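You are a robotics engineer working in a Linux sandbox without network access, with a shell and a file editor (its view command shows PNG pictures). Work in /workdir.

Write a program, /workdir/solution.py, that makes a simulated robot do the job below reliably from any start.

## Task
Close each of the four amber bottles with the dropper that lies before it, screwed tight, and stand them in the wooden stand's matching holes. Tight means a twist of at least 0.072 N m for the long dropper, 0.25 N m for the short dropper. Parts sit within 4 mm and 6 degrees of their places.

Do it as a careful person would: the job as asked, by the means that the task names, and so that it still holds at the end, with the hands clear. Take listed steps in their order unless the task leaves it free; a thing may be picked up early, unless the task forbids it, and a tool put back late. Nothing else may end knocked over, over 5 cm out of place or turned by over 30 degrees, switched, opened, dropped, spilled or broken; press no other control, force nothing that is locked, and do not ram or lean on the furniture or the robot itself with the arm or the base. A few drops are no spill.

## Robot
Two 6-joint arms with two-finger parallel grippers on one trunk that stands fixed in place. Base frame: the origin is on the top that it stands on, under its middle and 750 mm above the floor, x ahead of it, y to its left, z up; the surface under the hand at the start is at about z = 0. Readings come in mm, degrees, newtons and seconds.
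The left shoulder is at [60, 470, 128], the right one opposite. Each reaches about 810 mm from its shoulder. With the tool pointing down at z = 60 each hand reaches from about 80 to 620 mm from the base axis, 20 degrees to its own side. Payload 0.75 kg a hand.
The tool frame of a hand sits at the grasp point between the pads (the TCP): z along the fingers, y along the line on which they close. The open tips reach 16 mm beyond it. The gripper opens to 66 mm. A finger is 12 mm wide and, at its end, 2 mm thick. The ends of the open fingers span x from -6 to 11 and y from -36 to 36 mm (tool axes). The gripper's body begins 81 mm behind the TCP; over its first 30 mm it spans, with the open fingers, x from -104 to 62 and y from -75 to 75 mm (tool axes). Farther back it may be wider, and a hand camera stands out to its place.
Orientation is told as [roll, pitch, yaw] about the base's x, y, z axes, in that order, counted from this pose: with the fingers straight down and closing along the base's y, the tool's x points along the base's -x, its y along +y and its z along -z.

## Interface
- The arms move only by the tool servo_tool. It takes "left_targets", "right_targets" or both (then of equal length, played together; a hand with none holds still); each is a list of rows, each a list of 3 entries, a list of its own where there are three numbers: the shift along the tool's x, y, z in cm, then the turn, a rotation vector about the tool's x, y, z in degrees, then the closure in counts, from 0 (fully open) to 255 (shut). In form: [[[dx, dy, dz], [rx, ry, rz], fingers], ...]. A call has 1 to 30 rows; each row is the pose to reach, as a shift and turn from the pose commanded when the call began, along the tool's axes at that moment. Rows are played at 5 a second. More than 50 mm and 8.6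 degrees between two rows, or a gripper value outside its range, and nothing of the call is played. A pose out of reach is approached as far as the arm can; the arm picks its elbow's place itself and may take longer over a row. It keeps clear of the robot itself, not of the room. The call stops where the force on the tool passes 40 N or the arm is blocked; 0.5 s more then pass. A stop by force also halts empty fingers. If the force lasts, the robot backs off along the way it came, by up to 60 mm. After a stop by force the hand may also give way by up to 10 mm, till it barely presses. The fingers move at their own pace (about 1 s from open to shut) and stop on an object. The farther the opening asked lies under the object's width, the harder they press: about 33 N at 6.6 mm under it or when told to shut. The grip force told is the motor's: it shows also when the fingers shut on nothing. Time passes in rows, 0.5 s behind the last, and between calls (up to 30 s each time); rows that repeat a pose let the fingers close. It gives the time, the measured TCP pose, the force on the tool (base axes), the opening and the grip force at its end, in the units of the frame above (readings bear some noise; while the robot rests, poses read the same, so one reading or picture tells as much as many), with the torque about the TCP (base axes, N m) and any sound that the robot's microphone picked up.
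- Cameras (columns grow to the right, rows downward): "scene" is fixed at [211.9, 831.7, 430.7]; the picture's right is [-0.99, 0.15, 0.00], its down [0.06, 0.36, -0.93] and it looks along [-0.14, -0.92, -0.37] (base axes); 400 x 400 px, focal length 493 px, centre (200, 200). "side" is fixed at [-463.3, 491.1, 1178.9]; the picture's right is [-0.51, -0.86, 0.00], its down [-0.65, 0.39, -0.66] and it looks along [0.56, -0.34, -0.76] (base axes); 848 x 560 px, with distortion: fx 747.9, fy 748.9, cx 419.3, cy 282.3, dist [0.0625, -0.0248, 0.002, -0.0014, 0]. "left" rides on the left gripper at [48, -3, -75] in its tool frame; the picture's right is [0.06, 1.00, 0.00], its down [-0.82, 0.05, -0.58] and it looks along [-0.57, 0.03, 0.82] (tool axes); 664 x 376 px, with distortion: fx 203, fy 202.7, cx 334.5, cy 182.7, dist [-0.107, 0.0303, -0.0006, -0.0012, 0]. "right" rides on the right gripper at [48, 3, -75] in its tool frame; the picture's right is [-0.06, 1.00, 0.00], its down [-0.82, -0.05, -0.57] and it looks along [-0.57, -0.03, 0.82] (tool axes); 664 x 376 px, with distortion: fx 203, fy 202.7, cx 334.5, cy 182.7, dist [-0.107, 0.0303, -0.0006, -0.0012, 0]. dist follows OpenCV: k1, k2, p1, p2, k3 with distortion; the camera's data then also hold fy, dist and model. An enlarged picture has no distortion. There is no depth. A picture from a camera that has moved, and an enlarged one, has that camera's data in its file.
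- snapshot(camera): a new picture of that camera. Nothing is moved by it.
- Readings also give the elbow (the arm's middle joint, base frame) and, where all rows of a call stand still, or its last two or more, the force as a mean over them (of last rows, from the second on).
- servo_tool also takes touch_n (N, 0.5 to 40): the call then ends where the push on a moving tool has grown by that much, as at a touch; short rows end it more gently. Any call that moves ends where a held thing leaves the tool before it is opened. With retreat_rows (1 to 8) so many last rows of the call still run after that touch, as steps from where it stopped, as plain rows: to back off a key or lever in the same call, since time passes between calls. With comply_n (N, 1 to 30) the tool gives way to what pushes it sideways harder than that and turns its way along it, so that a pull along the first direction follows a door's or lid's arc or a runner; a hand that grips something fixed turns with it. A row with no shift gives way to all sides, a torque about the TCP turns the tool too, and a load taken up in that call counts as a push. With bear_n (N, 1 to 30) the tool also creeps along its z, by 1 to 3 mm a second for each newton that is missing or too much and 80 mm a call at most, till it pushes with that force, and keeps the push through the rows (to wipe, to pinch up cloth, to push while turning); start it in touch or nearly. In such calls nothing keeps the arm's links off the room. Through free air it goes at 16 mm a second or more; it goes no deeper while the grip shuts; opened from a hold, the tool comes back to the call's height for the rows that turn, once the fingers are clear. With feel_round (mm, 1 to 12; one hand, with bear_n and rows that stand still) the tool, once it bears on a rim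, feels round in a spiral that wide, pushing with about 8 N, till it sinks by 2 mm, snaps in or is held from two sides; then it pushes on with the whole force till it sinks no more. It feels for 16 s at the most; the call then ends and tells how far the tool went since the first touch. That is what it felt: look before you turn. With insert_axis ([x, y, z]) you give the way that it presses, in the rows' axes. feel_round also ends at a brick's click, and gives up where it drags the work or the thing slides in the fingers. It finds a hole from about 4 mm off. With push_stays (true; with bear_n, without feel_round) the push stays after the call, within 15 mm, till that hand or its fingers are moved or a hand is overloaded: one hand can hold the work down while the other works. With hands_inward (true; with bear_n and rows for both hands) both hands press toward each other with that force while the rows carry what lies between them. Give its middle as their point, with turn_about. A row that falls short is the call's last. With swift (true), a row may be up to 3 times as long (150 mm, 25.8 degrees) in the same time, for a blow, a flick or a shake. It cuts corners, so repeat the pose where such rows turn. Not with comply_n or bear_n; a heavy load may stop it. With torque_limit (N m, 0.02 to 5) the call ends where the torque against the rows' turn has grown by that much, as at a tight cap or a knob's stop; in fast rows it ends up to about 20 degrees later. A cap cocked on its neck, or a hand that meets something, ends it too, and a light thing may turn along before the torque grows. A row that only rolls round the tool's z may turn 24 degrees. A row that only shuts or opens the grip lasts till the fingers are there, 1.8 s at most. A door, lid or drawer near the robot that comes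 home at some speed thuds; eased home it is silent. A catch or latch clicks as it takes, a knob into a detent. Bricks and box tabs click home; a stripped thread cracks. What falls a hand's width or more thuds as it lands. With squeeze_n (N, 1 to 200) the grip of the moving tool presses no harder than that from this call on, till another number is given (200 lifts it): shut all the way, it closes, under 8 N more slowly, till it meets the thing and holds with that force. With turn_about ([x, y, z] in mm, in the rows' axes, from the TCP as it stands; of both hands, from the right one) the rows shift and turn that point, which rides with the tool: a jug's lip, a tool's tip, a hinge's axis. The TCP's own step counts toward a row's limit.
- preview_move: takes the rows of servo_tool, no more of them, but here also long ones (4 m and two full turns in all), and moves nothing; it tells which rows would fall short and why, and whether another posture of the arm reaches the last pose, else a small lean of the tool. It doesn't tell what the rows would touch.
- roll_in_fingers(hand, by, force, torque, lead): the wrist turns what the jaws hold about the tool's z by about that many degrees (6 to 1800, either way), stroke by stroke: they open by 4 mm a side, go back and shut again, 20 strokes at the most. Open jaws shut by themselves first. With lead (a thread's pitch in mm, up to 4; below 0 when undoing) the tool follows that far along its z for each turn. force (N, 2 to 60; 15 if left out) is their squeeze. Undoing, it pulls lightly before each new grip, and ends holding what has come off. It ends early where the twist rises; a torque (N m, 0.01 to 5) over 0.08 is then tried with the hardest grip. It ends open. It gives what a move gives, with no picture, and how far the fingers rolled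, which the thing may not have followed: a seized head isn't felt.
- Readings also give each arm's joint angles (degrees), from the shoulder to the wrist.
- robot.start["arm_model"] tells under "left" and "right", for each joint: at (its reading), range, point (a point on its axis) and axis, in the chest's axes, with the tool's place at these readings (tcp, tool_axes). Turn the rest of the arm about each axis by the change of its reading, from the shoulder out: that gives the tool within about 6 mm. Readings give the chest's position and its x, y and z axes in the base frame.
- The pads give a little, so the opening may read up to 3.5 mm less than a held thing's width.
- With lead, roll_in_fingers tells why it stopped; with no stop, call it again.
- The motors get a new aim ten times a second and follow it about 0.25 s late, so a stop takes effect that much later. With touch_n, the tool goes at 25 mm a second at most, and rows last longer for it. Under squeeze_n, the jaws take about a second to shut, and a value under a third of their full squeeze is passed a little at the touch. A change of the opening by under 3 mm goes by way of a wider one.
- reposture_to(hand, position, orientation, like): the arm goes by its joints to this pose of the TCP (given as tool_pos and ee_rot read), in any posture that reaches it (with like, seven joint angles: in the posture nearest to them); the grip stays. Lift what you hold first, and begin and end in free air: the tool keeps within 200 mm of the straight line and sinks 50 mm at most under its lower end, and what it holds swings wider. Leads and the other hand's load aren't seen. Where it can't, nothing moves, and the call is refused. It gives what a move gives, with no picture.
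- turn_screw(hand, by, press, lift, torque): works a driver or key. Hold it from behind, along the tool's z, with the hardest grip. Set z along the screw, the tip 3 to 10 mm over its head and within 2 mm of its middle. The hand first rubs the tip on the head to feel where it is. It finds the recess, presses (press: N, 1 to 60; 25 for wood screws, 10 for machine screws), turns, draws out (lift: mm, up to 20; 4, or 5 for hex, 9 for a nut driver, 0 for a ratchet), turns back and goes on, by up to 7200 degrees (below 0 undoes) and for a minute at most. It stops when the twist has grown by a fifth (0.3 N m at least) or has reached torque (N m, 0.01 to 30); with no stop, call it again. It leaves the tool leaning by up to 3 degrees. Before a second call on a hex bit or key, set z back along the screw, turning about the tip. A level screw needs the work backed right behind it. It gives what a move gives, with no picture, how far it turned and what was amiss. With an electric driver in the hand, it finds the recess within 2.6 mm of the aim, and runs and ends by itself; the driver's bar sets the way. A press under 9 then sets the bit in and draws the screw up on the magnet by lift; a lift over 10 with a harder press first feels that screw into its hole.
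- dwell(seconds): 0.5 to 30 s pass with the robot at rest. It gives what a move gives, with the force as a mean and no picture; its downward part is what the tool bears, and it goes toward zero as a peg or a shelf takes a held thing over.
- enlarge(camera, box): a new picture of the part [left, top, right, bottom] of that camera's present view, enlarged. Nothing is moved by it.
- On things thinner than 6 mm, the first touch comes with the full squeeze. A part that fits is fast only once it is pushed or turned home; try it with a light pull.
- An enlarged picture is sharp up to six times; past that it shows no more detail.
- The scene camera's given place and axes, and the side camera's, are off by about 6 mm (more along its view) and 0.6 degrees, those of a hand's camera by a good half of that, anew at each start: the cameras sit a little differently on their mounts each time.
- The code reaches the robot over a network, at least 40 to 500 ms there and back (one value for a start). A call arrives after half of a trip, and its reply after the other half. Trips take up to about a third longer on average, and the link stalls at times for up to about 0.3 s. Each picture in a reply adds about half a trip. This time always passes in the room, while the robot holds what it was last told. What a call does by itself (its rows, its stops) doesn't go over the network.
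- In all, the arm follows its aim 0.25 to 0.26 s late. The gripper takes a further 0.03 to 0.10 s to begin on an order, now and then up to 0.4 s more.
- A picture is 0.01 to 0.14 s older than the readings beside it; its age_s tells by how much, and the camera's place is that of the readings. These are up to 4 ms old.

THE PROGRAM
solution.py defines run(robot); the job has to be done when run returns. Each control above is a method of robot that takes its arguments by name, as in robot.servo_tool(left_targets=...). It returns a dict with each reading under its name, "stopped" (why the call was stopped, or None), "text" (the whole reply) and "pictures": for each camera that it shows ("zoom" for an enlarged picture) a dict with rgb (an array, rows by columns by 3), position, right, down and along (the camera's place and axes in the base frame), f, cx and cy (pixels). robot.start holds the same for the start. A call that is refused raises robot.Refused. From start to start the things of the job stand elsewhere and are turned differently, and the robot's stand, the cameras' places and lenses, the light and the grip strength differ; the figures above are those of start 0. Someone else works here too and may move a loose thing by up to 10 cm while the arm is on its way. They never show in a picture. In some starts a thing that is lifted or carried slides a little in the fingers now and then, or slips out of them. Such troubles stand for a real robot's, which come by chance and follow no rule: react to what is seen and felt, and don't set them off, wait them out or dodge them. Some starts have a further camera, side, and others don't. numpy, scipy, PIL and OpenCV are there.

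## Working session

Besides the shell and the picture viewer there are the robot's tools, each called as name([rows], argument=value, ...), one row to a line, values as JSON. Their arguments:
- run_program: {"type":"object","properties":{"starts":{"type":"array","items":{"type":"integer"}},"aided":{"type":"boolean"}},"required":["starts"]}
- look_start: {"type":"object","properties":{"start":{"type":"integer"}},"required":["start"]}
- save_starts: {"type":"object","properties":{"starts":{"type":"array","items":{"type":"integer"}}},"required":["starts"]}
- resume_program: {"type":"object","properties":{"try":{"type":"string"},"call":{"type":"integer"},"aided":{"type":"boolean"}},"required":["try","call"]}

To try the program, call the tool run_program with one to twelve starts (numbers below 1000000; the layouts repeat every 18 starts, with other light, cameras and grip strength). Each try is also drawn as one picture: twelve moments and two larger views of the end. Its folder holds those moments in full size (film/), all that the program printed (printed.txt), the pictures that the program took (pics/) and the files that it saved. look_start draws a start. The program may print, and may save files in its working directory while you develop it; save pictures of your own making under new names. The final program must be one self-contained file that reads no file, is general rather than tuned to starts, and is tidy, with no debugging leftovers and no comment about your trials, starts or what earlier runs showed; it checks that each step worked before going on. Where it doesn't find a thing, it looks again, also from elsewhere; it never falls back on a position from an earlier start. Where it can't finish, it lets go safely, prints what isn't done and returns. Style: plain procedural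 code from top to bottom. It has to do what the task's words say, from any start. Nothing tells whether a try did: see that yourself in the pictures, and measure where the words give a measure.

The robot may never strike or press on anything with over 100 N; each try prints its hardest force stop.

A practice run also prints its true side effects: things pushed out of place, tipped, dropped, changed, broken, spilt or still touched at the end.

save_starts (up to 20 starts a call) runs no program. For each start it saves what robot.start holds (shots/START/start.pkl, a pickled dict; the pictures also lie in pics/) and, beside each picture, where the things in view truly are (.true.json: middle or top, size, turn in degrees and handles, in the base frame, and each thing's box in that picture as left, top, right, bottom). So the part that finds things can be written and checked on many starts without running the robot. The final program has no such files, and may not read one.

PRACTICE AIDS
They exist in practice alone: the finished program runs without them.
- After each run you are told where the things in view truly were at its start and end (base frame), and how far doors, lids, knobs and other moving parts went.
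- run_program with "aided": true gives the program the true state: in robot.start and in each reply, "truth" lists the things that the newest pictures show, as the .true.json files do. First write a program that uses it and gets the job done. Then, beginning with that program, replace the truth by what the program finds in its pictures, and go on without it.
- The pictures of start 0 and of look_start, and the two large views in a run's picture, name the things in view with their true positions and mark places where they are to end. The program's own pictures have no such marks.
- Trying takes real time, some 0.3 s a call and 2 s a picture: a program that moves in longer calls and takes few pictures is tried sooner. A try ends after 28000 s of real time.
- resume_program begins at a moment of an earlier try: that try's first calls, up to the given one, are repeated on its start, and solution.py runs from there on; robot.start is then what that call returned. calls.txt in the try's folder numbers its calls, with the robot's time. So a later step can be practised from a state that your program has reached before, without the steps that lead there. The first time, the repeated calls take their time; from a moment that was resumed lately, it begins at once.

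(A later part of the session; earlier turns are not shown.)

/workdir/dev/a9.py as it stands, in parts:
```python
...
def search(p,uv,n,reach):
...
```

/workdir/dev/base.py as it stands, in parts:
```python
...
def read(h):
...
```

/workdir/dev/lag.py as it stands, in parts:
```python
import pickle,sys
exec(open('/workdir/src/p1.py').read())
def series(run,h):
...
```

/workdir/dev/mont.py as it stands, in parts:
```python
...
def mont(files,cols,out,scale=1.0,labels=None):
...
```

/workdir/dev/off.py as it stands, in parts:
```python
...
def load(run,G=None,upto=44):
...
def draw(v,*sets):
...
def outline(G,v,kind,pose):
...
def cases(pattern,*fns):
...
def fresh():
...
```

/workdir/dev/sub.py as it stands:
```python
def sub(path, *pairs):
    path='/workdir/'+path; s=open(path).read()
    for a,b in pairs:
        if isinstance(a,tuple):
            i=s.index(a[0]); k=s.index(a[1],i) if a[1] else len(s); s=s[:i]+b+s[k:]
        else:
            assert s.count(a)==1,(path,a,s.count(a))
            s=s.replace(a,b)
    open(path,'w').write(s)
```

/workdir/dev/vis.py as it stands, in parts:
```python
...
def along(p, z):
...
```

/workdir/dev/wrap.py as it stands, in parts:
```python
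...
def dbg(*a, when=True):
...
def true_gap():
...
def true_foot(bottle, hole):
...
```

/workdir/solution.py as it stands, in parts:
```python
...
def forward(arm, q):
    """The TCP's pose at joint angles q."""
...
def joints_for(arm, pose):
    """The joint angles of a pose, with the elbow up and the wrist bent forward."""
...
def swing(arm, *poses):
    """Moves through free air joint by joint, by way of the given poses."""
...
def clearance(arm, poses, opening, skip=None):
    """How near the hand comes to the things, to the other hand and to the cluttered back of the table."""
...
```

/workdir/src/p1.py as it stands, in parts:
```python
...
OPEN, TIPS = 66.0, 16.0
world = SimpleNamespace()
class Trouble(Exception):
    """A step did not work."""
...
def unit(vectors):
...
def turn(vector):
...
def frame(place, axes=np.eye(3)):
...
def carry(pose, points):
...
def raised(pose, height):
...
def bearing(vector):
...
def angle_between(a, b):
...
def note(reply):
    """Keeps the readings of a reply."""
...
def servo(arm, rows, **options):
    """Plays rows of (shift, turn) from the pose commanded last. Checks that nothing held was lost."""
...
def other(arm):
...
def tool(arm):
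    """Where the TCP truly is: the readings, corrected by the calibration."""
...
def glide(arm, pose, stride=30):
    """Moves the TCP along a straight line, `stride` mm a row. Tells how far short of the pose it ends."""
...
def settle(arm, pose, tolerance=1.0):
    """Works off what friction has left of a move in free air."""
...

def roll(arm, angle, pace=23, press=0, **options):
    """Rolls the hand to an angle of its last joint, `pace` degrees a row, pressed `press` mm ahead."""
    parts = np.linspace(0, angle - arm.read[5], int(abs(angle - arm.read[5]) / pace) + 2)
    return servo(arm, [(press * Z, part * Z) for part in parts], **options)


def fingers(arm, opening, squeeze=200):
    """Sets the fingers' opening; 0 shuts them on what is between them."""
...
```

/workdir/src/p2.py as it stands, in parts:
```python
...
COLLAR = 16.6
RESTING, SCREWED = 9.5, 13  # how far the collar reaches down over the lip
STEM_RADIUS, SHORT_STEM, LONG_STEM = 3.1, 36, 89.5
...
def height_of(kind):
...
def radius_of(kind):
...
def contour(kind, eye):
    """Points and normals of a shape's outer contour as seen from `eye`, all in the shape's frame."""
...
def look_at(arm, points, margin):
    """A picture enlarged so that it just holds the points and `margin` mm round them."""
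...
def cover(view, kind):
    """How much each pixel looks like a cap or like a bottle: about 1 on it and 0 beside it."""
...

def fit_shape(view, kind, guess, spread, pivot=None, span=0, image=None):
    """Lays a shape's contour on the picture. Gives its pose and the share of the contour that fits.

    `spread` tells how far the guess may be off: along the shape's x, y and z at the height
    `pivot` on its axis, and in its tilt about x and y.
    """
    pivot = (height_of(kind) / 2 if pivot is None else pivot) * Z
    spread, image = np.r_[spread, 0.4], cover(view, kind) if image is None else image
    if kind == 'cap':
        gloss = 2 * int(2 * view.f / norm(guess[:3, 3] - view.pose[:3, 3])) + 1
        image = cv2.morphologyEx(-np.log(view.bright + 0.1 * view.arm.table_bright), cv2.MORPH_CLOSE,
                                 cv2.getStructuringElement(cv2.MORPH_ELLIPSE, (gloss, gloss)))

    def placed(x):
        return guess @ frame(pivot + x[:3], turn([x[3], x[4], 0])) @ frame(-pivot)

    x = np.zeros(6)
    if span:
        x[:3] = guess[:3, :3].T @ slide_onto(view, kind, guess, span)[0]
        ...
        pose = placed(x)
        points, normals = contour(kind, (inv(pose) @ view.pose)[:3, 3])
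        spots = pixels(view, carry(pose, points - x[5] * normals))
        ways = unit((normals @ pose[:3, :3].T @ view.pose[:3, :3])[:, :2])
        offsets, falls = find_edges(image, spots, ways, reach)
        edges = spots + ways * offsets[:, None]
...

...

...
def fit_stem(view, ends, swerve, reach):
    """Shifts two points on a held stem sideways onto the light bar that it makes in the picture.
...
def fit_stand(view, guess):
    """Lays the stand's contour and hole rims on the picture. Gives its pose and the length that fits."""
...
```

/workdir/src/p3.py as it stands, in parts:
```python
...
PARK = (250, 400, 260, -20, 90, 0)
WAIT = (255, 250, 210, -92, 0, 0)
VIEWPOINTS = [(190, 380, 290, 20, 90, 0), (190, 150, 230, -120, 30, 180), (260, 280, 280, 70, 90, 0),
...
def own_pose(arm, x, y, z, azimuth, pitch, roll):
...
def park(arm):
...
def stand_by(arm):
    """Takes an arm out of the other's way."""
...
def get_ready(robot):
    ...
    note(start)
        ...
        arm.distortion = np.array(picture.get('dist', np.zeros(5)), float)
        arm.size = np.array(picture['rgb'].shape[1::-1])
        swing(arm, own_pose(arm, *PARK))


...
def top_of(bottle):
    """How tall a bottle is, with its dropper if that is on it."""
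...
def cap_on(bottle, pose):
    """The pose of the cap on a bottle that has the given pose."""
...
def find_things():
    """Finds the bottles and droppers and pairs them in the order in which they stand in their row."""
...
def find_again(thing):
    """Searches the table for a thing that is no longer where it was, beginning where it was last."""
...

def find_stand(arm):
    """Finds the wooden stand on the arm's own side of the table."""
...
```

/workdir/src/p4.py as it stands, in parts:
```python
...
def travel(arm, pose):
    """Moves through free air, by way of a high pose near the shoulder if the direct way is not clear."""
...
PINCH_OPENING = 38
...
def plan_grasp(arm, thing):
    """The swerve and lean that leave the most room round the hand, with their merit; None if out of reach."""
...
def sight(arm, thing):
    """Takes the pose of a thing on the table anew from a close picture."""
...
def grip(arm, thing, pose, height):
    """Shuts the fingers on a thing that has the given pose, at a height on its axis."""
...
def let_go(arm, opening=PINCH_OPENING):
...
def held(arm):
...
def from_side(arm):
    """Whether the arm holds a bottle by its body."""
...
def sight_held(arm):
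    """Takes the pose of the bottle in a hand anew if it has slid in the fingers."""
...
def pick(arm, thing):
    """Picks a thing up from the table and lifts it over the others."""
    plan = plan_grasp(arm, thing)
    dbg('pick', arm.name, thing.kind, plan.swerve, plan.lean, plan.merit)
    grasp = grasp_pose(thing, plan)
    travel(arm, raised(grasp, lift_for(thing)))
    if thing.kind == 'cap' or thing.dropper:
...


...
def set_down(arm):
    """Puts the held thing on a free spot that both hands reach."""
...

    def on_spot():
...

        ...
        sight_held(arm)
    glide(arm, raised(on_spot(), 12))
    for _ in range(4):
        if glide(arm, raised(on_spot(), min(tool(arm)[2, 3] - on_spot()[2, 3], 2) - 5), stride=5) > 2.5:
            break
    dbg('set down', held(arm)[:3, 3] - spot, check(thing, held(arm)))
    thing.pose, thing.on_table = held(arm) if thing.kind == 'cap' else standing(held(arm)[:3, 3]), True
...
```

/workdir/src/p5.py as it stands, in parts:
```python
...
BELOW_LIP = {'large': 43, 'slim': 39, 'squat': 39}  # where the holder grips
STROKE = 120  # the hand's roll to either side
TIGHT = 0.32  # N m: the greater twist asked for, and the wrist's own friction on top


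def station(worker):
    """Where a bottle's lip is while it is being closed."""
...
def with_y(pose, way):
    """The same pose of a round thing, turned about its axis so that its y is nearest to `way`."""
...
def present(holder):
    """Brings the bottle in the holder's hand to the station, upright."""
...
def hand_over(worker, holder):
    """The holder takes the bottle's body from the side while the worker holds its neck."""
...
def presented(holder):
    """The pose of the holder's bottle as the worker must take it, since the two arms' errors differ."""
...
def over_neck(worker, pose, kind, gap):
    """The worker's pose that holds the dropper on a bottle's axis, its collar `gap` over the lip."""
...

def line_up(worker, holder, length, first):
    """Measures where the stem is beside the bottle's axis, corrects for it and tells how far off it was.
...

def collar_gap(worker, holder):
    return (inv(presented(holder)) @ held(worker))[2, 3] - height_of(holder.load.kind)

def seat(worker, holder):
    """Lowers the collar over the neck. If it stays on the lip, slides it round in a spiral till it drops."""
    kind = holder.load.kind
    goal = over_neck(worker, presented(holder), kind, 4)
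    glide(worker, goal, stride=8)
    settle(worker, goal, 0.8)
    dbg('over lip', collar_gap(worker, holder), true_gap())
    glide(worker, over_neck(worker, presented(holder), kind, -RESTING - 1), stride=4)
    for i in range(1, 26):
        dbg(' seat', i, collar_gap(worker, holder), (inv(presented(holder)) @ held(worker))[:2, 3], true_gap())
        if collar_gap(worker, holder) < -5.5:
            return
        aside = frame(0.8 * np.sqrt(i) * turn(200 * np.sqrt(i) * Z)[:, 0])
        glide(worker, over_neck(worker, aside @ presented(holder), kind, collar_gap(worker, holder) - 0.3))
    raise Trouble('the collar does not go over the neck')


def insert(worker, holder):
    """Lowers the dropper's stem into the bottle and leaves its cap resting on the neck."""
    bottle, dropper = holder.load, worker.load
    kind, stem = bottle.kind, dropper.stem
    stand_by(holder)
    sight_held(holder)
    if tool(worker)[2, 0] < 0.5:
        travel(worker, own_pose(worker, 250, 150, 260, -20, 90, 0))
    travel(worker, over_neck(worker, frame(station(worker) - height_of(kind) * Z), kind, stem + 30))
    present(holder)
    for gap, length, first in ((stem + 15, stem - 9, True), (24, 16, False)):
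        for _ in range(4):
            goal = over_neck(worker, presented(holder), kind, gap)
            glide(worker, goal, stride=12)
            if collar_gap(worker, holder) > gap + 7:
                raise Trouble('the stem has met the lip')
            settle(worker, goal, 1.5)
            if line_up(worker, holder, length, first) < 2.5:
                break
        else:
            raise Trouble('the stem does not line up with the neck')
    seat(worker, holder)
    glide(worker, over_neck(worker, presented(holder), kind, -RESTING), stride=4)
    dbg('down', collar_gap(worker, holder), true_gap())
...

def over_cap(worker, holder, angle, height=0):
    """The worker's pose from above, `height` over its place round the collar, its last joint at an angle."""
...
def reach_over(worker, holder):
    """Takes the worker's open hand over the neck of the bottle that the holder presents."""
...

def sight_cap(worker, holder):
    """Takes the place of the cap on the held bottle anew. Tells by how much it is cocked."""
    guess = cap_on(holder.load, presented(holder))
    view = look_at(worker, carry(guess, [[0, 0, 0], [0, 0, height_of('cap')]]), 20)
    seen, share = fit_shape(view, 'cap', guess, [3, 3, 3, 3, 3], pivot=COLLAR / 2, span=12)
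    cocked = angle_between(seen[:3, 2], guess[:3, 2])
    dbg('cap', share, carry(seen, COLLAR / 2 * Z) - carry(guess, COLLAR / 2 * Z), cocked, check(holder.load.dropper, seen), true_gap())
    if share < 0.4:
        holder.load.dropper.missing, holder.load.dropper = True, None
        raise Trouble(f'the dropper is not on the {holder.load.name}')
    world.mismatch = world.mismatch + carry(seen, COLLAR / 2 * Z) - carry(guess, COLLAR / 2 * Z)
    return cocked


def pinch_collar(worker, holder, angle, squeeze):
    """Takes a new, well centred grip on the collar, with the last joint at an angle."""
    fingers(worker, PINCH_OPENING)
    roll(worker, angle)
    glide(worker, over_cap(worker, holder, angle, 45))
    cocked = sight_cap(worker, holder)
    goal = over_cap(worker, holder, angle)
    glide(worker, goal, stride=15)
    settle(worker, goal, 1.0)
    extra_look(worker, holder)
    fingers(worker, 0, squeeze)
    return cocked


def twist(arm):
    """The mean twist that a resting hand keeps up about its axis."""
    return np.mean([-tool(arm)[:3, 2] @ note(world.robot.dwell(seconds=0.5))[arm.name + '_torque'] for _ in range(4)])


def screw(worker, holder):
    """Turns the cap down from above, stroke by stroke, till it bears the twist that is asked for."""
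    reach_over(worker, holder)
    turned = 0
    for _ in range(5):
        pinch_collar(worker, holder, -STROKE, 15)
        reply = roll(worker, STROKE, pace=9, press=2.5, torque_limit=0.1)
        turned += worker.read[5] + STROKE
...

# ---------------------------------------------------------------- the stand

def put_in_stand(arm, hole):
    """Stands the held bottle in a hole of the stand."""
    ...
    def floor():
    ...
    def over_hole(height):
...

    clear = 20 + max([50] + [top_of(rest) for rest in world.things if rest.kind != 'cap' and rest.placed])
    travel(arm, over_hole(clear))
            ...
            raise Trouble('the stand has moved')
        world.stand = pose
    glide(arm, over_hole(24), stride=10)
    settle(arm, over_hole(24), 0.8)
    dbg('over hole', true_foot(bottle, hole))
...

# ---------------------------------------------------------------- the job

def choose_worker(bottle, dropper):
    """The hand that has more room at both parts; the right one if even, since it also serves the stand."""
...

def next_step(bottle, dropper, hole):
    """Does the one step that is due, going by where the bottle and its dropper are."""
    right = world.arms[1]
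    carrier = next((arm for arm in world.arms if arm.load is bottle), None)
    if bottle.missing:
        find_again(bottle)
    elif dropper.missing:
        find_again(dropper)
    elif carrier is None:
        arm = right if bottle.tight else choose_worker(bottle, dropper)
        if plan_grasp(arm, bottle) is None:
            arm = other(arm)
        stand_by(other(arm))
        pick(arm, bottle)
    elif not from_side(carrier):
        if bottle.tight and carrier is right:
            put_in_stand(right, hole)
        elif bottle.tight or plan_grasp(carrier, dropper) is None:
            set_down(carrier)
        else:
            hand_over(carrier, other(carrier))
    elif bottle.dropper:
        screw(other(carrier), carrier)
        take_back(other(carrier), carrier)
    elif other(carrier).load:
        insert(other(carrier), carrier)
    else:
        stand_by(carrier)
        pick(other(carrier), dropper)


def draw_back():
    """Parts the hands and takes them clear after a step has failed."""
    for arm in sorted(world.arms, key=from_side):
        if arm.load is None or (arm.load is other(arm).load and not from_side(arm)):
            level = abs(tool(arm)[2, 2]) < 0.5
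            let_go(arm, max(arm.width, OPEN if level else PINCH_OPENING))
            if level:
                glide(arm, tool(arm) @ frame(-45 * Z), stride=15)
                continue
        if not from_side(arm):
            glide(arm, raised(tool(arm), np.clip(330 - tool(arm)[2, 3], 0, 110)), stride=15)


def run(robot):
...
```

```bash
cd /workdir && cat > /tmp/s3.py <<'E'
import sys; sys.path.insert(0,'/workdir/dev')
from off import *
from mont import mont
G=fresh(); globals().update(G); ims=[];labs=[]
for c in cases('011*','line_up'):
    if c.arm.kind=='cap' or c.first: continue
    ims.append(draw(c,outline(G,c,'cap',c.mate.held)[::2])); labs.append(c.lab+' '+c.arm.kind)
print(len(ims))
mont(ims[::2][:12],6,'/workdir/pics/m1.png',.6,labs[::2][:12])
E
python3 /tmp/s3.py; grep -h 'line up' runs/011*/dbg.txt | python3 -c "
import sys,re
for l in sys.stdin:
    m=re.search(r'\] (-?[\d.]+) <gap (-?[\d.]+)',l)
    if m and float(m[1])>42: print(round(float(m[2])-float(m[1]),1),end=' ')
"
```

```text
23
1.5 1.7 1.8 3.4 1.7 3.9 4.1 -0.2 -1.3 7.2 6.9 5.3 4.7 -1.4 -0.9 -1.0 4.3 4.3 5.7 6.6 7.2 6.7 7.0 7.4 2.1 1.9 2.6 1.1 2.6 3.6 4.0 3.7 2.9 3.0 4.3 3.8 4.4 5.0 6.0 6.1 
```

View /workdir/pics/m1.png

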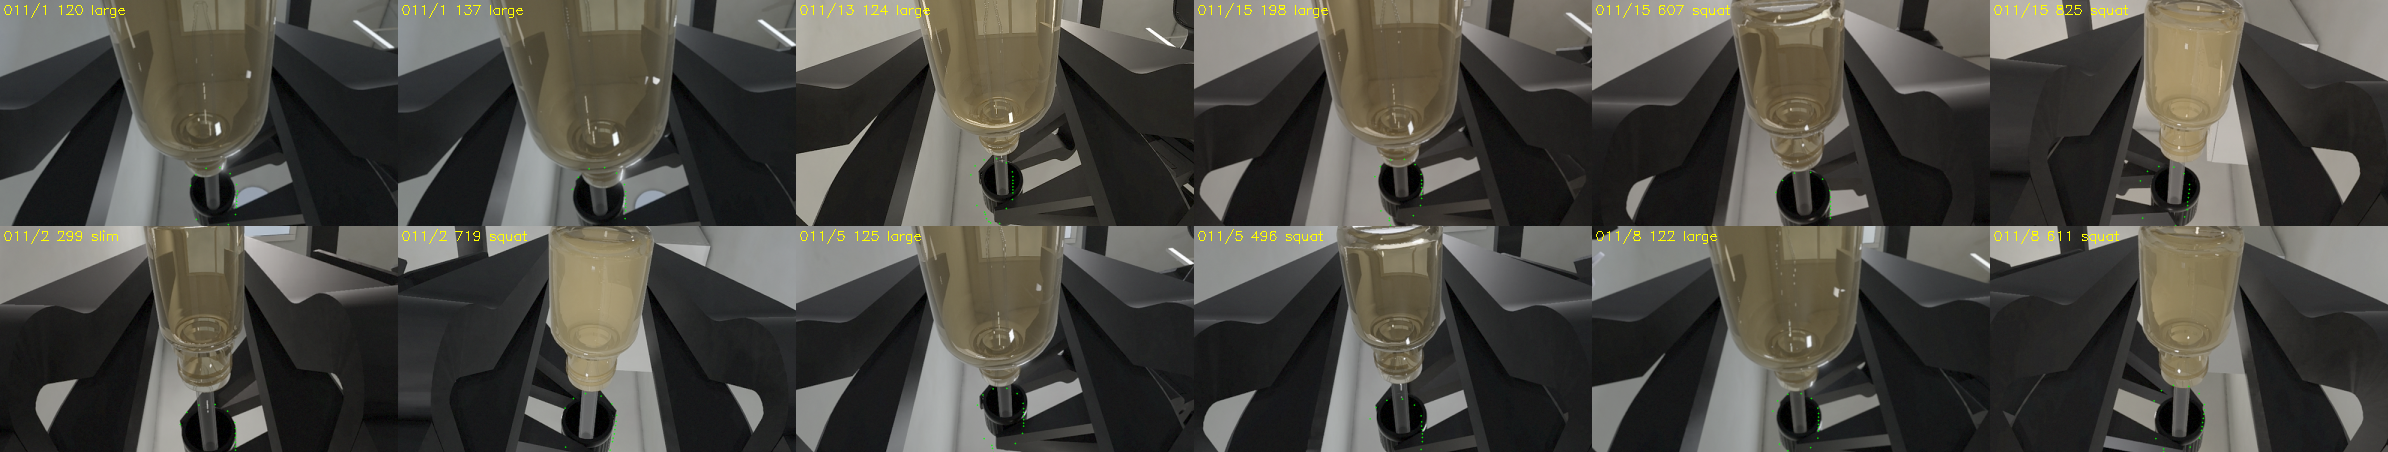

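```bash
cd /workdir && grep -h ' tighten' runs/01[01]*/dbg.txt | awk '{print $7}' | sort -n | uniq -c | awk 'NR%6==1' | tr '\n' ' '; for r in runs/011*; do echo -n "$r "; grep ' tighten' $r/dbg.txt | awk '{s+=$7;n++} END{if(n)print s/n; else print ""}'; done; grep -h -A40 'pick.* cap' runs/011_start1/dbg.txt | cut -c1-190 | head -32; grep -h 'pick.* cap' runs/01*/dbg.txt | awk '{print $6,$7}' | sort | uniq -c
```

```text
      1 32.1      17 32.7      10 33.3 runs/011_start1 
runs/011_start13 
runs/011_start15 32.9909
runs/011_start2 32.8864
runs/011_start5 32.9629
runs/011_start8 32.9654
[97 187s] pick left cap 0 0 18.0
[101 193s] sight cap 0.87 [0.4 0.3 0.9] <long  err [ 2.7 -0.6 -1.5] tilt 84.5/85 az -29.0/-26.0>
[103 197s] at grasp [-0.   0.4 -0.7] <long  err [ 2.7 -0.6 -1.5] tilt 84.5/85 az -29.0/-26.0>
[104 198s] gripped left 20.3
[107 201s] held right 0.58 [-0.4 -0.3  1.2] [ 0.1 -0.6  0. ] <large err [-1.2  3.2  2.5] tilt 0.2/2> <large err [-0.7  2.3  3.7] tilt 0.7/2>
[114 219s]  stem right 0.38 0.57 [-0. -1.] [-0.   0.   2.5]
[115 219s]  stem left 0.46 0.4 [-3.5 -3.6] [-0.   0.3 -1.3]
[115 219s] line up [-0.  -3.6  0. ] [ 0.9 -4.   0.1] rise 1.06 [-1.  -6.1 -4.4] 103.86 <gap 105.4 xy [-1. -1.] tilt 2/1 yaw 119>
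[117 221s]  stem right 0.41 0.61 [ 0.6 -0.2] [-0.  -0.3  2.8]
[118 221s]  stem left 0.45 0.39 [0.2 0.1] [-0.   0.3  1.5]
[118 221s] line up [-0.6  0.4 -0. ] [ 0.2 -0.   0. ] rise 0.93 [-0.7 -6.2 -4.4] 103.7 <gap 105.4 xy [-2.  3.] tilt 1/1 yaw 118>
[120 225s]  stem right 0.42 0.35 [7.1 7.2] [-0.  -0.1  3.1]
[120 225s] TROUBLE the stem and the neck are not seen clearly
[123 232s] held right 0.62 [-0.2 -0.5  0.6] [ 0.  -0.8  0. ] <large err [-2.1  3.1  2.8] tilt 0.6/2> <large err [-1.5  2.2  3.4] tilt 1.4/2>
[128 240s]  stem right 0.36 0.6 [-0.6 -0. ] [-0.  -0.2  4.6]
[129 240s]  stem left 0.44 0.39 [-1.  -1.1] [-0.   2.9  0.2]
[129 240s] line up [ 0.5 -1.3  0. ] [-0.  -1.2  0. ] rise -0.96 [-1.  -8.6 -4.4] 102.63 <gap 104.4 xy [-1.  1.] tilt 1/2 yaw 124>
[132 245s]  stem right 0.45 0.37 [12.1 12.1] [-0.   0.1  5. ]
[133 245s]  stem left 0.26 0.34 [0.4 0.3] [ 0.   0.5 -3.1]
[133 245s] line up [-12.    4.7  -0.2] [-12.    4.6  -0.2] rise -16.76 [ 10.9 -13.  -14.2] 34.14 <gap 26.4 xy [-1.  1.] tilt 1/2 yaw 124>
[137 250s]  stem right 0.43 0.39 [11.9 12. ] [-0.  -0.3  4.9]
[138 250s]  stem left 0.28 0.31 [-1.3 -1.4] [ 0.   0.1 -9.5]
[138 250s] line up [-11.8   2.5  -0.1] [-11.9   2.4  -0.1] rise -12.79 [ 14.1 -13.6 -24.2] 33.36 <gap 15.4 xy [ 2. -2.] tilt 1/2 yaw 123>
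[143 256s]  stem right 0.41 0.26 [9. 9.] [-0.   0.1  5. ]
[143 256s] TROUBLE the stem and the neck are not seen clearly
[143 256s] real 544.58
     20 0 0
      1 0 10
      2 0 30
```

```bash
cd /workdir && python3 - <<'E'
import sys; sys.path.insert(0,'dev')
from sub import sub
sub('src/p1.py',
("def roll(arm, angle", '''def touch_down(arm, pose, level):
    """Lowers the hand from a pose in short steps till its load bears on something, then eases off.

    `level` tells how high the load is; its value at the touch is given back.
    """
    levels = [level()]
    while len(levels) < 3 or (levels[-2] - levels[-1] > 2.5 and len(levels) < 9):
        if len(levels) > 2:
            pose = tool(arm)
        glide(arm, raised(pose, tool(arm)[2, 3] - pose[2, 3] - 6), stride=4)
        levels.append(level())
    dbg(' touch', np.array(levels))
    glide(arm, raised(tool(arm), max(10 - levels[-3] + levels[-1], 0)), stride=4)
    return levels[-1]


def roll(arm, angle'''))
sub('src/p2.py',
("span=0, image=None):","span=0, foot=False):"),
("""    `pivot` on its axis, and in its tilt about x and y.
""","""    `pivot` on its axis, and in its tilt about x and y. With `foot` only a bottle's foot is
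    fitted, seen from above against wood: there the glass mirrors the light.
"""),
("    spread, image = np.r_[spread, 0.4], cover(view, kind) if image is None else image\n",
 "    spread, image = np.r_[spread, 0.4], np.log(view.bright + 8) - 3 * view.red if foot else cover(view, kind)\n"),
("""        points, normals = contour(kind, (inv(pose) @ view.pose)[:3, 3])
""","""        points, normals = contour(kind, (inv(pose) @ view.pose)[:3, 3])
        if foot:
            points, normals = points[points[:, 2] < 20], normals[points[:, 2] < 20]
"""))
sub('src/p3.py',
("WAIT = (255, 250, 210, -92, 0, 0)","WAIT = (255, 310, 220, -92, 0, 0)"),
("""                world.stand = pose
                return
""","""                move_stand(pose)
                return
"""),
("def find_stand(arm):",'''def move_stand(pose):
    """Notes the stand's pose; the bottles in it go along."""
    for thing in world.things:
        if thing.kind != 'cap' and thing.placed:
            thing.pose = pose @ inv(world.stand) @ thing.pose
    world.stand = pose


def find_stand(arm):'''))
sub('src/p4.py',
("""    plan = plan_grasp(arm, thing)
    dbg('pick'""","""    plan = plan_grasp(arm, thing)
    if plan is None:
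        raise Trouble(f'the {thing.name} is out of reach')
    dbg('pick'"""),
(("    glide(arm, raised(on_spot(), 12))\n","    dbg('set down'"),"""    glide(arm, raised(on_spot(), 12))
    touch_down(arm, raised(on_spot(), 12), lambda: tool(arm)[2, 3])
"""))
sub('src/p5.py',
("TIGHT = 0.32  # N m: the greater twist asked for, and the wrist's own friction on top\n",
"""TIGHT = {LONG_STEM: 0.072 + 0.12, SHORT_STEM: 0.25 + 0.07}  # N m: the twist asked for, and more for friction
COCKED = 8  # a cap that leans more than this does not sit on its thread
# Where a part is tried, one after the other, if it does not go in at once.
ASIDES = [radius * turn(angle * Z)[:, 0] for radius, angle in (
    (0, 0), (2.8, 0), (0, 0), (1.8, 180), (1.8, 90), (1.8, 270), (1.5, 0),
    (3.2, 180), (3.2, 60), (3.2, 300), (3.2, 120), (3.2, 240))]
"""),
(("def line_up(","def collar_gap("),'''def line_up(worker, holder, first):
    """Measures where the stem is beside the bottle's axis, corrects for it and tells how far off it was.

    Each hand's camera tells that across its own line of sight, so the errors of the two arms drop out.
    The first look, with the whole stem in view, also tells how the dropper leans in the fingers.
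    """
    kind, cap, axis = holder.load.kind, held(worker), held(holder)[:3, 2]
    length = worker.load.stem - 9 if first else 11
    ends, lip = carry(cap, [[0, 0, -2], [0, 0, -length]]), height_of(kind) * Z
    ways, gaps = [axis], [[0, 0]]
    for arm, shift, spread in ((holder, -world.mismatch, 1.5), (worker, np.zeros(3), 5)):
        guess = with_y(frame(shift) @ presented(holder), tool(arm)[:3, 1])
        view = look_at(arm, np.vstack([ends + shift, carry(guess, lip - 36 * Z)]), radius_of(kind) + 4)
        bottle, share = fit_shape(view, kind, guess, [0.05, spread, spread, 0.02, 0.02], span=12 * (arm is worker))
        stem, clearness = (ends, 1) if arm is worker else fit_stem(
            view, ends + shift, 0.15 * length if first else 0, 13 if first else 5)
        mouth = carry(bottle, lip)
        ways.append(unit(np.cross(axis, mouth - view.pose[:3, 3])))
        gaps.append((stem - mouth) @ ways[-1])
        dbg(' stem', arm.name, share, float(clearness), gaps[-1], (inv(guess) @ bottle)[:3, 3])
        if share < 0.12 or clearness < (0.35 if first else 0.6):
            if first:
                raise Trouble('the stem and the neck are not seen clearly')
            gaps[-1] = [0, 0]
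    upper, lower = np.linalg.solve(ways, gaps).T
    if first:
        lean = np.degrees(np.cross(cap[:3, 2], unit(axis * (length - 2) + upper - lower)))
        worker.hold = worker.hold @ frame(-2 * Z, turn(lean @ cap[:3, :3])) @ frame(2 * Z)
    error = ends[0] - upper - carry(presented(holder), lip)
    world.mismatch = world.mismatch + error - (error @ axis) * axis
    dbg('line up', upper, lower, world.mismatch, collar_gap(worker, holder), true_gap())
    return max(norm(upper), norm(lower))


'''),
(("def seat(","def over_cap("),'''def seat(worker, holder):
    """Lowers the collar over the neck. If it stays on the lip, lifts it and tries a little to the side."""
    kind, gaps = holder.load.kind, []
    for aside in ASIDES:
        goal = over_neck(worker, frame(aside) @ presented(holder), kind, 4)
        glide(worker, goal, stride=8)
        settle(worker, goal, 0.8)
        dbg('over lip', aside[:2], collar_gap(worker, holder), true_gap())
        gaps.append(touch_down(worker, goal, lambda: collar_gap(worker, holder)))
        dbg('touched', gaps[-1], true_gap())
        if gaps[-1] < max(max(gaps) - 5, -RESTING - 1.5):
            return
        glide(worker, raised(tool(worker), 11 - collar_gap(worker, holder)), stride=6)
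    raise Trouble('the collar does not go over the neck')


def insert(worker, holder):
    """Lowers the dropper's stem into the bottle and leaves its cap resting on the neck."""
    bottle, dropper = holder.load, worker.load
    kind, stem = bottle.kind, dropper.stem
    stand_by(holder)
    sight_held(holder)
    if tool(worker)[2, 0] < 0.5:
        travel(worker, own_pose(worker, 250, 150, 260, -20, 90, 0))
    travel(worker, over_neck(worker, frame(station(worker) - height_of(kind) * Z), kind, stem + 30))
    present(holder)
    for gap, first in ((stem + 15, True), (27, False)):
        for _ in range(4):
            goal = over_neck(worker, presented(holder), kind, gap)
            glide(worker, goal, stride=12)
            if collar_gap(worker, holder) > gap + 7:
                raise Trouble('the stem has met the lip')
            settle(worker, goal, 1.5)
            if line_up(worker, holder, first) < 2.5:
                break
        else:
            raise Trouble('the stem does not line up with the neck')
    seat(worker, holder)
    bottle.dropper, bottle.turned = dropper, 0
    let_go(worker)
    glide(worker, tool(worker) @ frame(-40 * Z), stride=15)
    dbg('released', true_gap())
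    glide(worker, raised(tool(worker), 60))


'''),
(("def sight_cap(","# ---------------------------------------------------------------- the stand"),'''def sight_cap(worker, holder):
    """Takes the place of the cap on the held bottle anew. Tells whether it sits straight."""
    guess = cap_on(holder.load, presented(holder))
    view = look_at(worker, carry(guess, [[0, 0, 0], [0, 0, height_of('cap')]]), 20)
    seen, share = fit_shape(view, 'cap', guess, [3, 3, 3, 3, 3], pivot=COLLAR / 2, span=12)
    straight = angle_between(seen[:3, 2], guess[:3, 2]) < COCKED
    dbg('cap', share, carry(seen, COLLAR / 2 * Z) - carry(guess, COLLAR / 2 * Z), angle_between(seen[:3, 2], guess[:3, 2]), true_gap())
    if share < 0.4:
        holder.load.dropper.missing, holder.load.dropper, holder.load.tight = True, None, False
        raise Trouble(f'the dropper is not on the {holder.load.name}')
    if straight:
        world.mismatch = world.mismatch + carry(seen, COLLAR / 2 * Z) - carry(guess, COLLAR / 2 * Z)
    return straight


def come_round(worker, holder, angle, height=0, opening=PINCH_OPENING):
    """Brings the open fingers round the collar, or lower. Tells whether a cap sits straight there."""
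    fingers(worker, opening)
    roll(worker, angle)
    glide(worker, over_cap(worker, holder, angle, 45))
    straight = bool(holder.load.dropper) and sight_cap(worker, holder)
    goal = over_cap(worker, holder, angle, height)
    glide(worker, goal, stride=15)
    settle(worker, goal, 1.0)
    return straight


def twist(arm):
    """The mean twist that a resting hand keeps up about its axis."""
    return np.mean([-tool(arm)[:3, 2] @ note(world.robot.dwell(seconds=0.5))[arm.name + '_torque'] for _ in range(4)])


def screw(worker, holder):
    """Turns the cap down from above, stroke by stroke, till it bears the twist that is asked for."""
    bottle, wanted = holder.load, TIGHT[holder.load.dropper.stem]
    reach_over(worker, holder)
    for _ in range(5):
        come_round(worker, holder, -STROKE)
        fingers(worker, 0, 15)
        reply = roll(worker, STROKE, pace=9, press=2.5, torque_limit=0.1)
        bottle.turned += worker.read[5] + STROKE
        dbg('stroke', bottle.turned, reply[worker.name + '_torque'][2], worker.width, true_gap())
        if reply['stopped']:
            break
    for _ in range(3):
        straight = come_round(worker, holder, -STROKE)
        fingers(worker, 0)
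        for _ in range(10):
            reply = roll(worker, worker.read[5] + 2, pace=1)
            dbg(' tighten', worker.read[5], reply[worker.name + '_torque'][2], worker.width, reply[worker.name + '_grasp_force'], true_gap())
            if reply[worker.name + '_torque'][2] > wanted and twist(worker) > wanted:
                dbg('TIGHT', straight, true_gap())
                bottle.tight = straight and bottle.turned > 360
                if bottle.tight:
                    return
                roll(worker, -STROKE - 40, pace=9)
                raise Trouble(f'the cap is jammed on the {bottle.name}')
    raise Trouble(f'the {bottle.name} does not get tight')


def take_back(worker, holder):
    """The worker takes the bottle from above, by its cap if that is tight, and the holder draws away."""
    bottle = holder.load
    if norm(tool(worker)[:3, 3] - over_cap(worker, holder, 0)[:3, 3]) > 25:
        reach_over(worker, holder)
    across = bearing(station(worker) - worker.shoulder)
    height = 0 if bottle.tight else RESTING + 5 - BELOW_LIP[bottle.kind]
    opening = PINCH_OPENING if bottle.tight else OPEN
    come_round(worker, holder, across, height, opening)
    grip(worker, bottle, presented(holder), height_of(bottle.kind) - 5 + height)
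    let_go(holder, OPEN)
    glide(holder, tool(holder) @ frame(-60 * Z), stride=20)
    glide(holder, own_pose(holder, *WAIT))
    sight_held(worker)


'''),
(("    clear = 20 + max([50]","# ---------------------------------------------------------------- the job"),'''    def see_hole(height):
        glide(arm, over_hole(height))
        view = look_at(arm, [floor() + 18 * Z], 65)
        pose, length = fit_stand(view, world.stand)
        dbg('stand', pose[:3, 3] - world.stand[:3, 3], length)
        if length < 100:
            glide(arm, over_hole(clear))
            find_stand(arm)
            raise Trouble('the stand has moved')
        move_stand(pose)
        pose, share = fit_shape(view, bottle.kind, held(arm), [4, 2, 0.05, 0.02, 0.02], foot=True)
        dbg('foot', share, pose[:3, 3] - held(arm)[:3, 3], pose[:3, 3] - floor(), true_foot(bottle, hole))
        if share > 0.6:
            arm.hold = inv(tool(arm)) @ pose

    clear = 20 + max([50] + [top_of(rest) for rest in world.things if rest.kind != 'cap' and rest.placed])
    travel(arm, over_hole(clear))
    see_hole(70)
    for aside in ASIDES[2:7]:
        see_hole(38)
        goal = frame(aside) @ over_hole(26)
        glide(arm, goal, stride=10)
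        settle(arm, goal, 0.8)
        dbg('over hole', true_foot(bottle, hole))
        level = touch_down(arm, goal, lambda: held(arm)[2, 3] - floor()[2])
        dbg('down', level, true_foot(bottle, hole))
        if level < 8:
            break
        glide(arm, raised(tool(arm), 25), stride=8)
    else:
        raise Trouble(f'the {bottle.name} does not go into its hole')
    bottle.pose, bottle.on_table = frame(floor()), True
    let_go(arm)
    glide(arm, over_hole(55), stride=15)
    sight(arm, bottle)
    dbg('stood', bottle.pose[:3, 3] - floor(), true_foot(bottle, hole))
    if norm(carry(bottle.pose, height_of(bottle.kind) * Z) - floor() - height_of(bottle.kind) * Z) > 7:
        raise Trouble(f'the {bottle.name} does not sit in its hole')
    bottle.placed = True
    glide(arm, over_hole(clear))


'''),
(("def next_step(",""),'''def next_step(bottle, dropper, hole):
    """Does the one step that is due, going by where the bottle and its dropper are. True when all are done."""
    right = world.arms[1]
    carrier = next((arm for arm in world.arms if arm.load is bottle), None)
    if bottle.missing:
        find_again(bottle)
    elif dropper.missing:
        find_again(dropper)
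    elif carrier is None:
        arm = right if bottle.tight else choose_worker(bottle, dropper)
        if plan_grasp(arm, bottle) is None:
            arm = other(arm)
        stand_by(other(arm))
        pick(arm, bottle)
    elif not from_side(carrier):
        if bottle.tight and carrier is right:
            put_in_stand(right, hole)
        elif bottle.tight or plan_grasp(carrier, dropper) is None:
            set_down(carrier)
        else:
            hand_over(carrier, other(carrier))
    elif other(carrier).load:
        insert(other(carrier), carrier)
    elif bottle.dropper and not bottle.tight:
        screw(other(carrier), carrier)
    elif bottle.tight or plan_grasp(other(carrier), dropper) is None:
        take_back(other(carrier), carrier)
    else:
        stand_by(carrier)
        pick(other(carrier), dropper)
    return bottle.placed


def put_away():
    """Does one step toward empty hands. True when they are empty."""
    for arm in sorted(world.arms, key=from_side):
        if from_side(arm):
            take_back(other(arm), arm)
        elif arm.load:
            stand_by(other(arm))
            set_down(arm)
        else:
            continue
        return False
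    return True


def draw_back():
    """Parts the hands and takes them clear after a step has failed."""
    for arm in sorted(world.arms, key=from_side):
        servo(arm, np.zeros((5, 2, 3)))
        if arm.load is None or (arm.load is other(arm).load and not from_side(arm)):
            level = abs(tool(arm)[2, 2]) < 0.5
            let_go(arm, max(arm.width, OPEN if level else PINCH_OPENING))
            if level:
                glide(arm, tool(arm) @ frame(-45 * Z), stride=15)
                continue
        if not from_side(arm):
            glide(arm, raised(tool(arm), np.clip(330 - tool(arm)[2, 3], 0, 110)), stride=15)


def persist(step, *parts):
    """Repeats a step till it tells that all is done, drawing back after each failure. False if it never does."""
    failures, failed = 0, False
    for _ in range(40):
        try:
            if failed:
                draw_back()
            failed = False
            if step(*parts):
                return True
        except (Trouble, world.robot.Refused) as trouble:
            print(f'Trouble: {trouble}.')
            dbg('TROUBLE', trouble)
            failures, failed = failures + 1, True
            if failures > 4:
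                break
    return False


def run(robot):
    get_ready(robot)
    pairs = find_things()
    find_stand(world.arms[1])
    for hole, (bottle, dropper) in enumerate(pairs):
        dbg('=====', hole, bottle.kind)
        if not persist(next_step, bottle, dropper, hole):
            print(f'Not done: the {bottle.name} is not closed and in its hole.')
            persist(draw_back)
            persist(put_away)
    for arm in world.arms:
        park(arm)
'''))
sub('src/p5.py',("""            glide(arm, raised(tool(arm), np.clip(330 - tool(arm)[2, 3], 0, 110)), stride=15)
""","""            glide(arm, raised(tool(arm), np.clip(330 - tool(arm)[2, 3], 0, 110)), stride=15)
    return True
"""))
E
dev/build.sh && echo ok; grep -n "Refused" dev/wrap.py | head -3
```

```text
ok
7:        s._r = robot; s.Refused = getattr(robot, 'Refused', Exception); s.log = []; s.old = old; s.upto = upto
```

```bash
cd /workdir && python3 - <<'E'
import sys; sys.path.insert(0,'dev')
from sub import sub
sub('src/p5.py',("    for aside in ASIDES[2:7]:","    for aside in ASIDES[:1] + ASIDES[2:7]:"),
(("def run(robot):",""),'''def look_round():
    world.things = []
    world.pairs = find_things()
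    find_stand(world.arms[1])
    return True


def withdraw():
    for arm in world.arms:
        park(arm)
    return True


def run(robot):
    get_ready(robot)
    if not (persist(withdraw) and persist(look_round)):
        print('Not done: no bottle is closed, since the things were not all found.')
        return
    for hole, (bottle, dropper) in enumerate(world.pairs):
        dbg('=====', hole, bottle.kind)
        if not persist(next_step, bottle, dropper, hole):
            print(f'Not done: the {bottle.name} is not closed and in its hole.')
            persist(draw_back)
            if not persist(put_away):
                print('Not done: the remaining bottles, since a hand could not put its load down.')
                return
    persist(withdraw)
'''))
sub('src/p3.py',("""        arm.size = np.array(picture['rgb'].shape[1::-1])
        swing(arm, own_pose(arm, *PARK))
""","""        arm.size = np.array(picture['rgb'].shape[1::-1])
"""))
E
dev/build.sh && python3 - <<'E'
# undefined-name check
import ast,builtins
src=open('/workdir/solution.py').read(); t=ast.parse(src)
names={n.id for n in ast.walk(t) if isinstance(n,ast.Name) and isinstance(n.ctx,ast.Store)}|{n.name for n in ast.walk(t) if isinstance(n,(ast.FunctionDef,ast.ClassDef))}|{a.arg for n in ast.walk(t) if isinstance(n,ast.arguments) for a in n.args+n.kwonlyargs+[x for x in (n.vararg,n.kwarg) if x]}|{(a.asname or a.name) for n in ast.walk(t) if isinstance(n,(ast.Import,ast.ImportFrom)) for a in n.names}|{n.name for n in ast.walk(t) if isinstance(n,ast.ExceptHandler)}
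print({n.id for n in ast.walk(t) if isinstance(n,ast.Name)}-names-set(dir(builtins)))
E
cat > /tmp/s4.py <<'E'
import sys,glob; sys.path.insert(0,'/workdir/dev')
from off import *
import pickle
from types import SimpleNamespace as S
G=fresh(); globals().update(G); np.set_printoptions(precision=0,suppress=True)
for f in sorted(glob.glob('/workdir/runs/01[01]*/log.pkl'))[::2]:
    st=pickle.load(open(f,'rb'))[0][2]; get_ready(S(start=st))
    for arm in world.arms:
        print(arm.name,tool(arm)[:3,3],'clear',round(clearance(arm,[forward(arm,q) for q in np.linspace(arm.read,joints_for(arm,own_pose(arm,*PARK)),12)],66)),joints_for(arm,own_pose(arm,*WAIT)),end=' | ')
    print()
E
python3 /tmp/s4.py; cp solution.py dev/sol_012.py
```

```text
set()
left [307. 356. 308.] clear 87 [ 11.  -1. 136. -81.  99. 136.] | right [ 395. -470.  203.] clear 109 [ -11.   -1.  136.   81.   99. -136.] | 
left [283. 213. 289.] clear 83 [ 11.  -1. 136. -81.  99. 136.] | right [347. -65. 214.] clear 18 [ -11.   -1.  136.   81.   99. -136.] | 
left [349. 400. 255.] clear 59 [ 11.  -1. 136. -81.  99. 136.] | right [289.  -9. 214.] clear 50 [ -11.   -1.  136.   81.   99. -136.] | 
left [368. 311. 243.] clear 42 [ 11.  -1. 136. -81.  99. 136.] | right [347. -63. 213.] clear 17 [ -11.   -1.  136.   81.   99. -136.] | 
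left [398. 368. 269.] clear 48 [ 11.  -1. 136. -81.  99. 136.] | right [347. -63. 214.] clear 17 [ -11.   -1.  136.   81.   99. -136.] | 
left [287. 388. 267.] clear 73 [ 11.  -1. 136. -81.  99. 136.] | right [289.  -7. 213.] clear 50 [ -11.   -1.  136.   81.   99. -136.] | 
```

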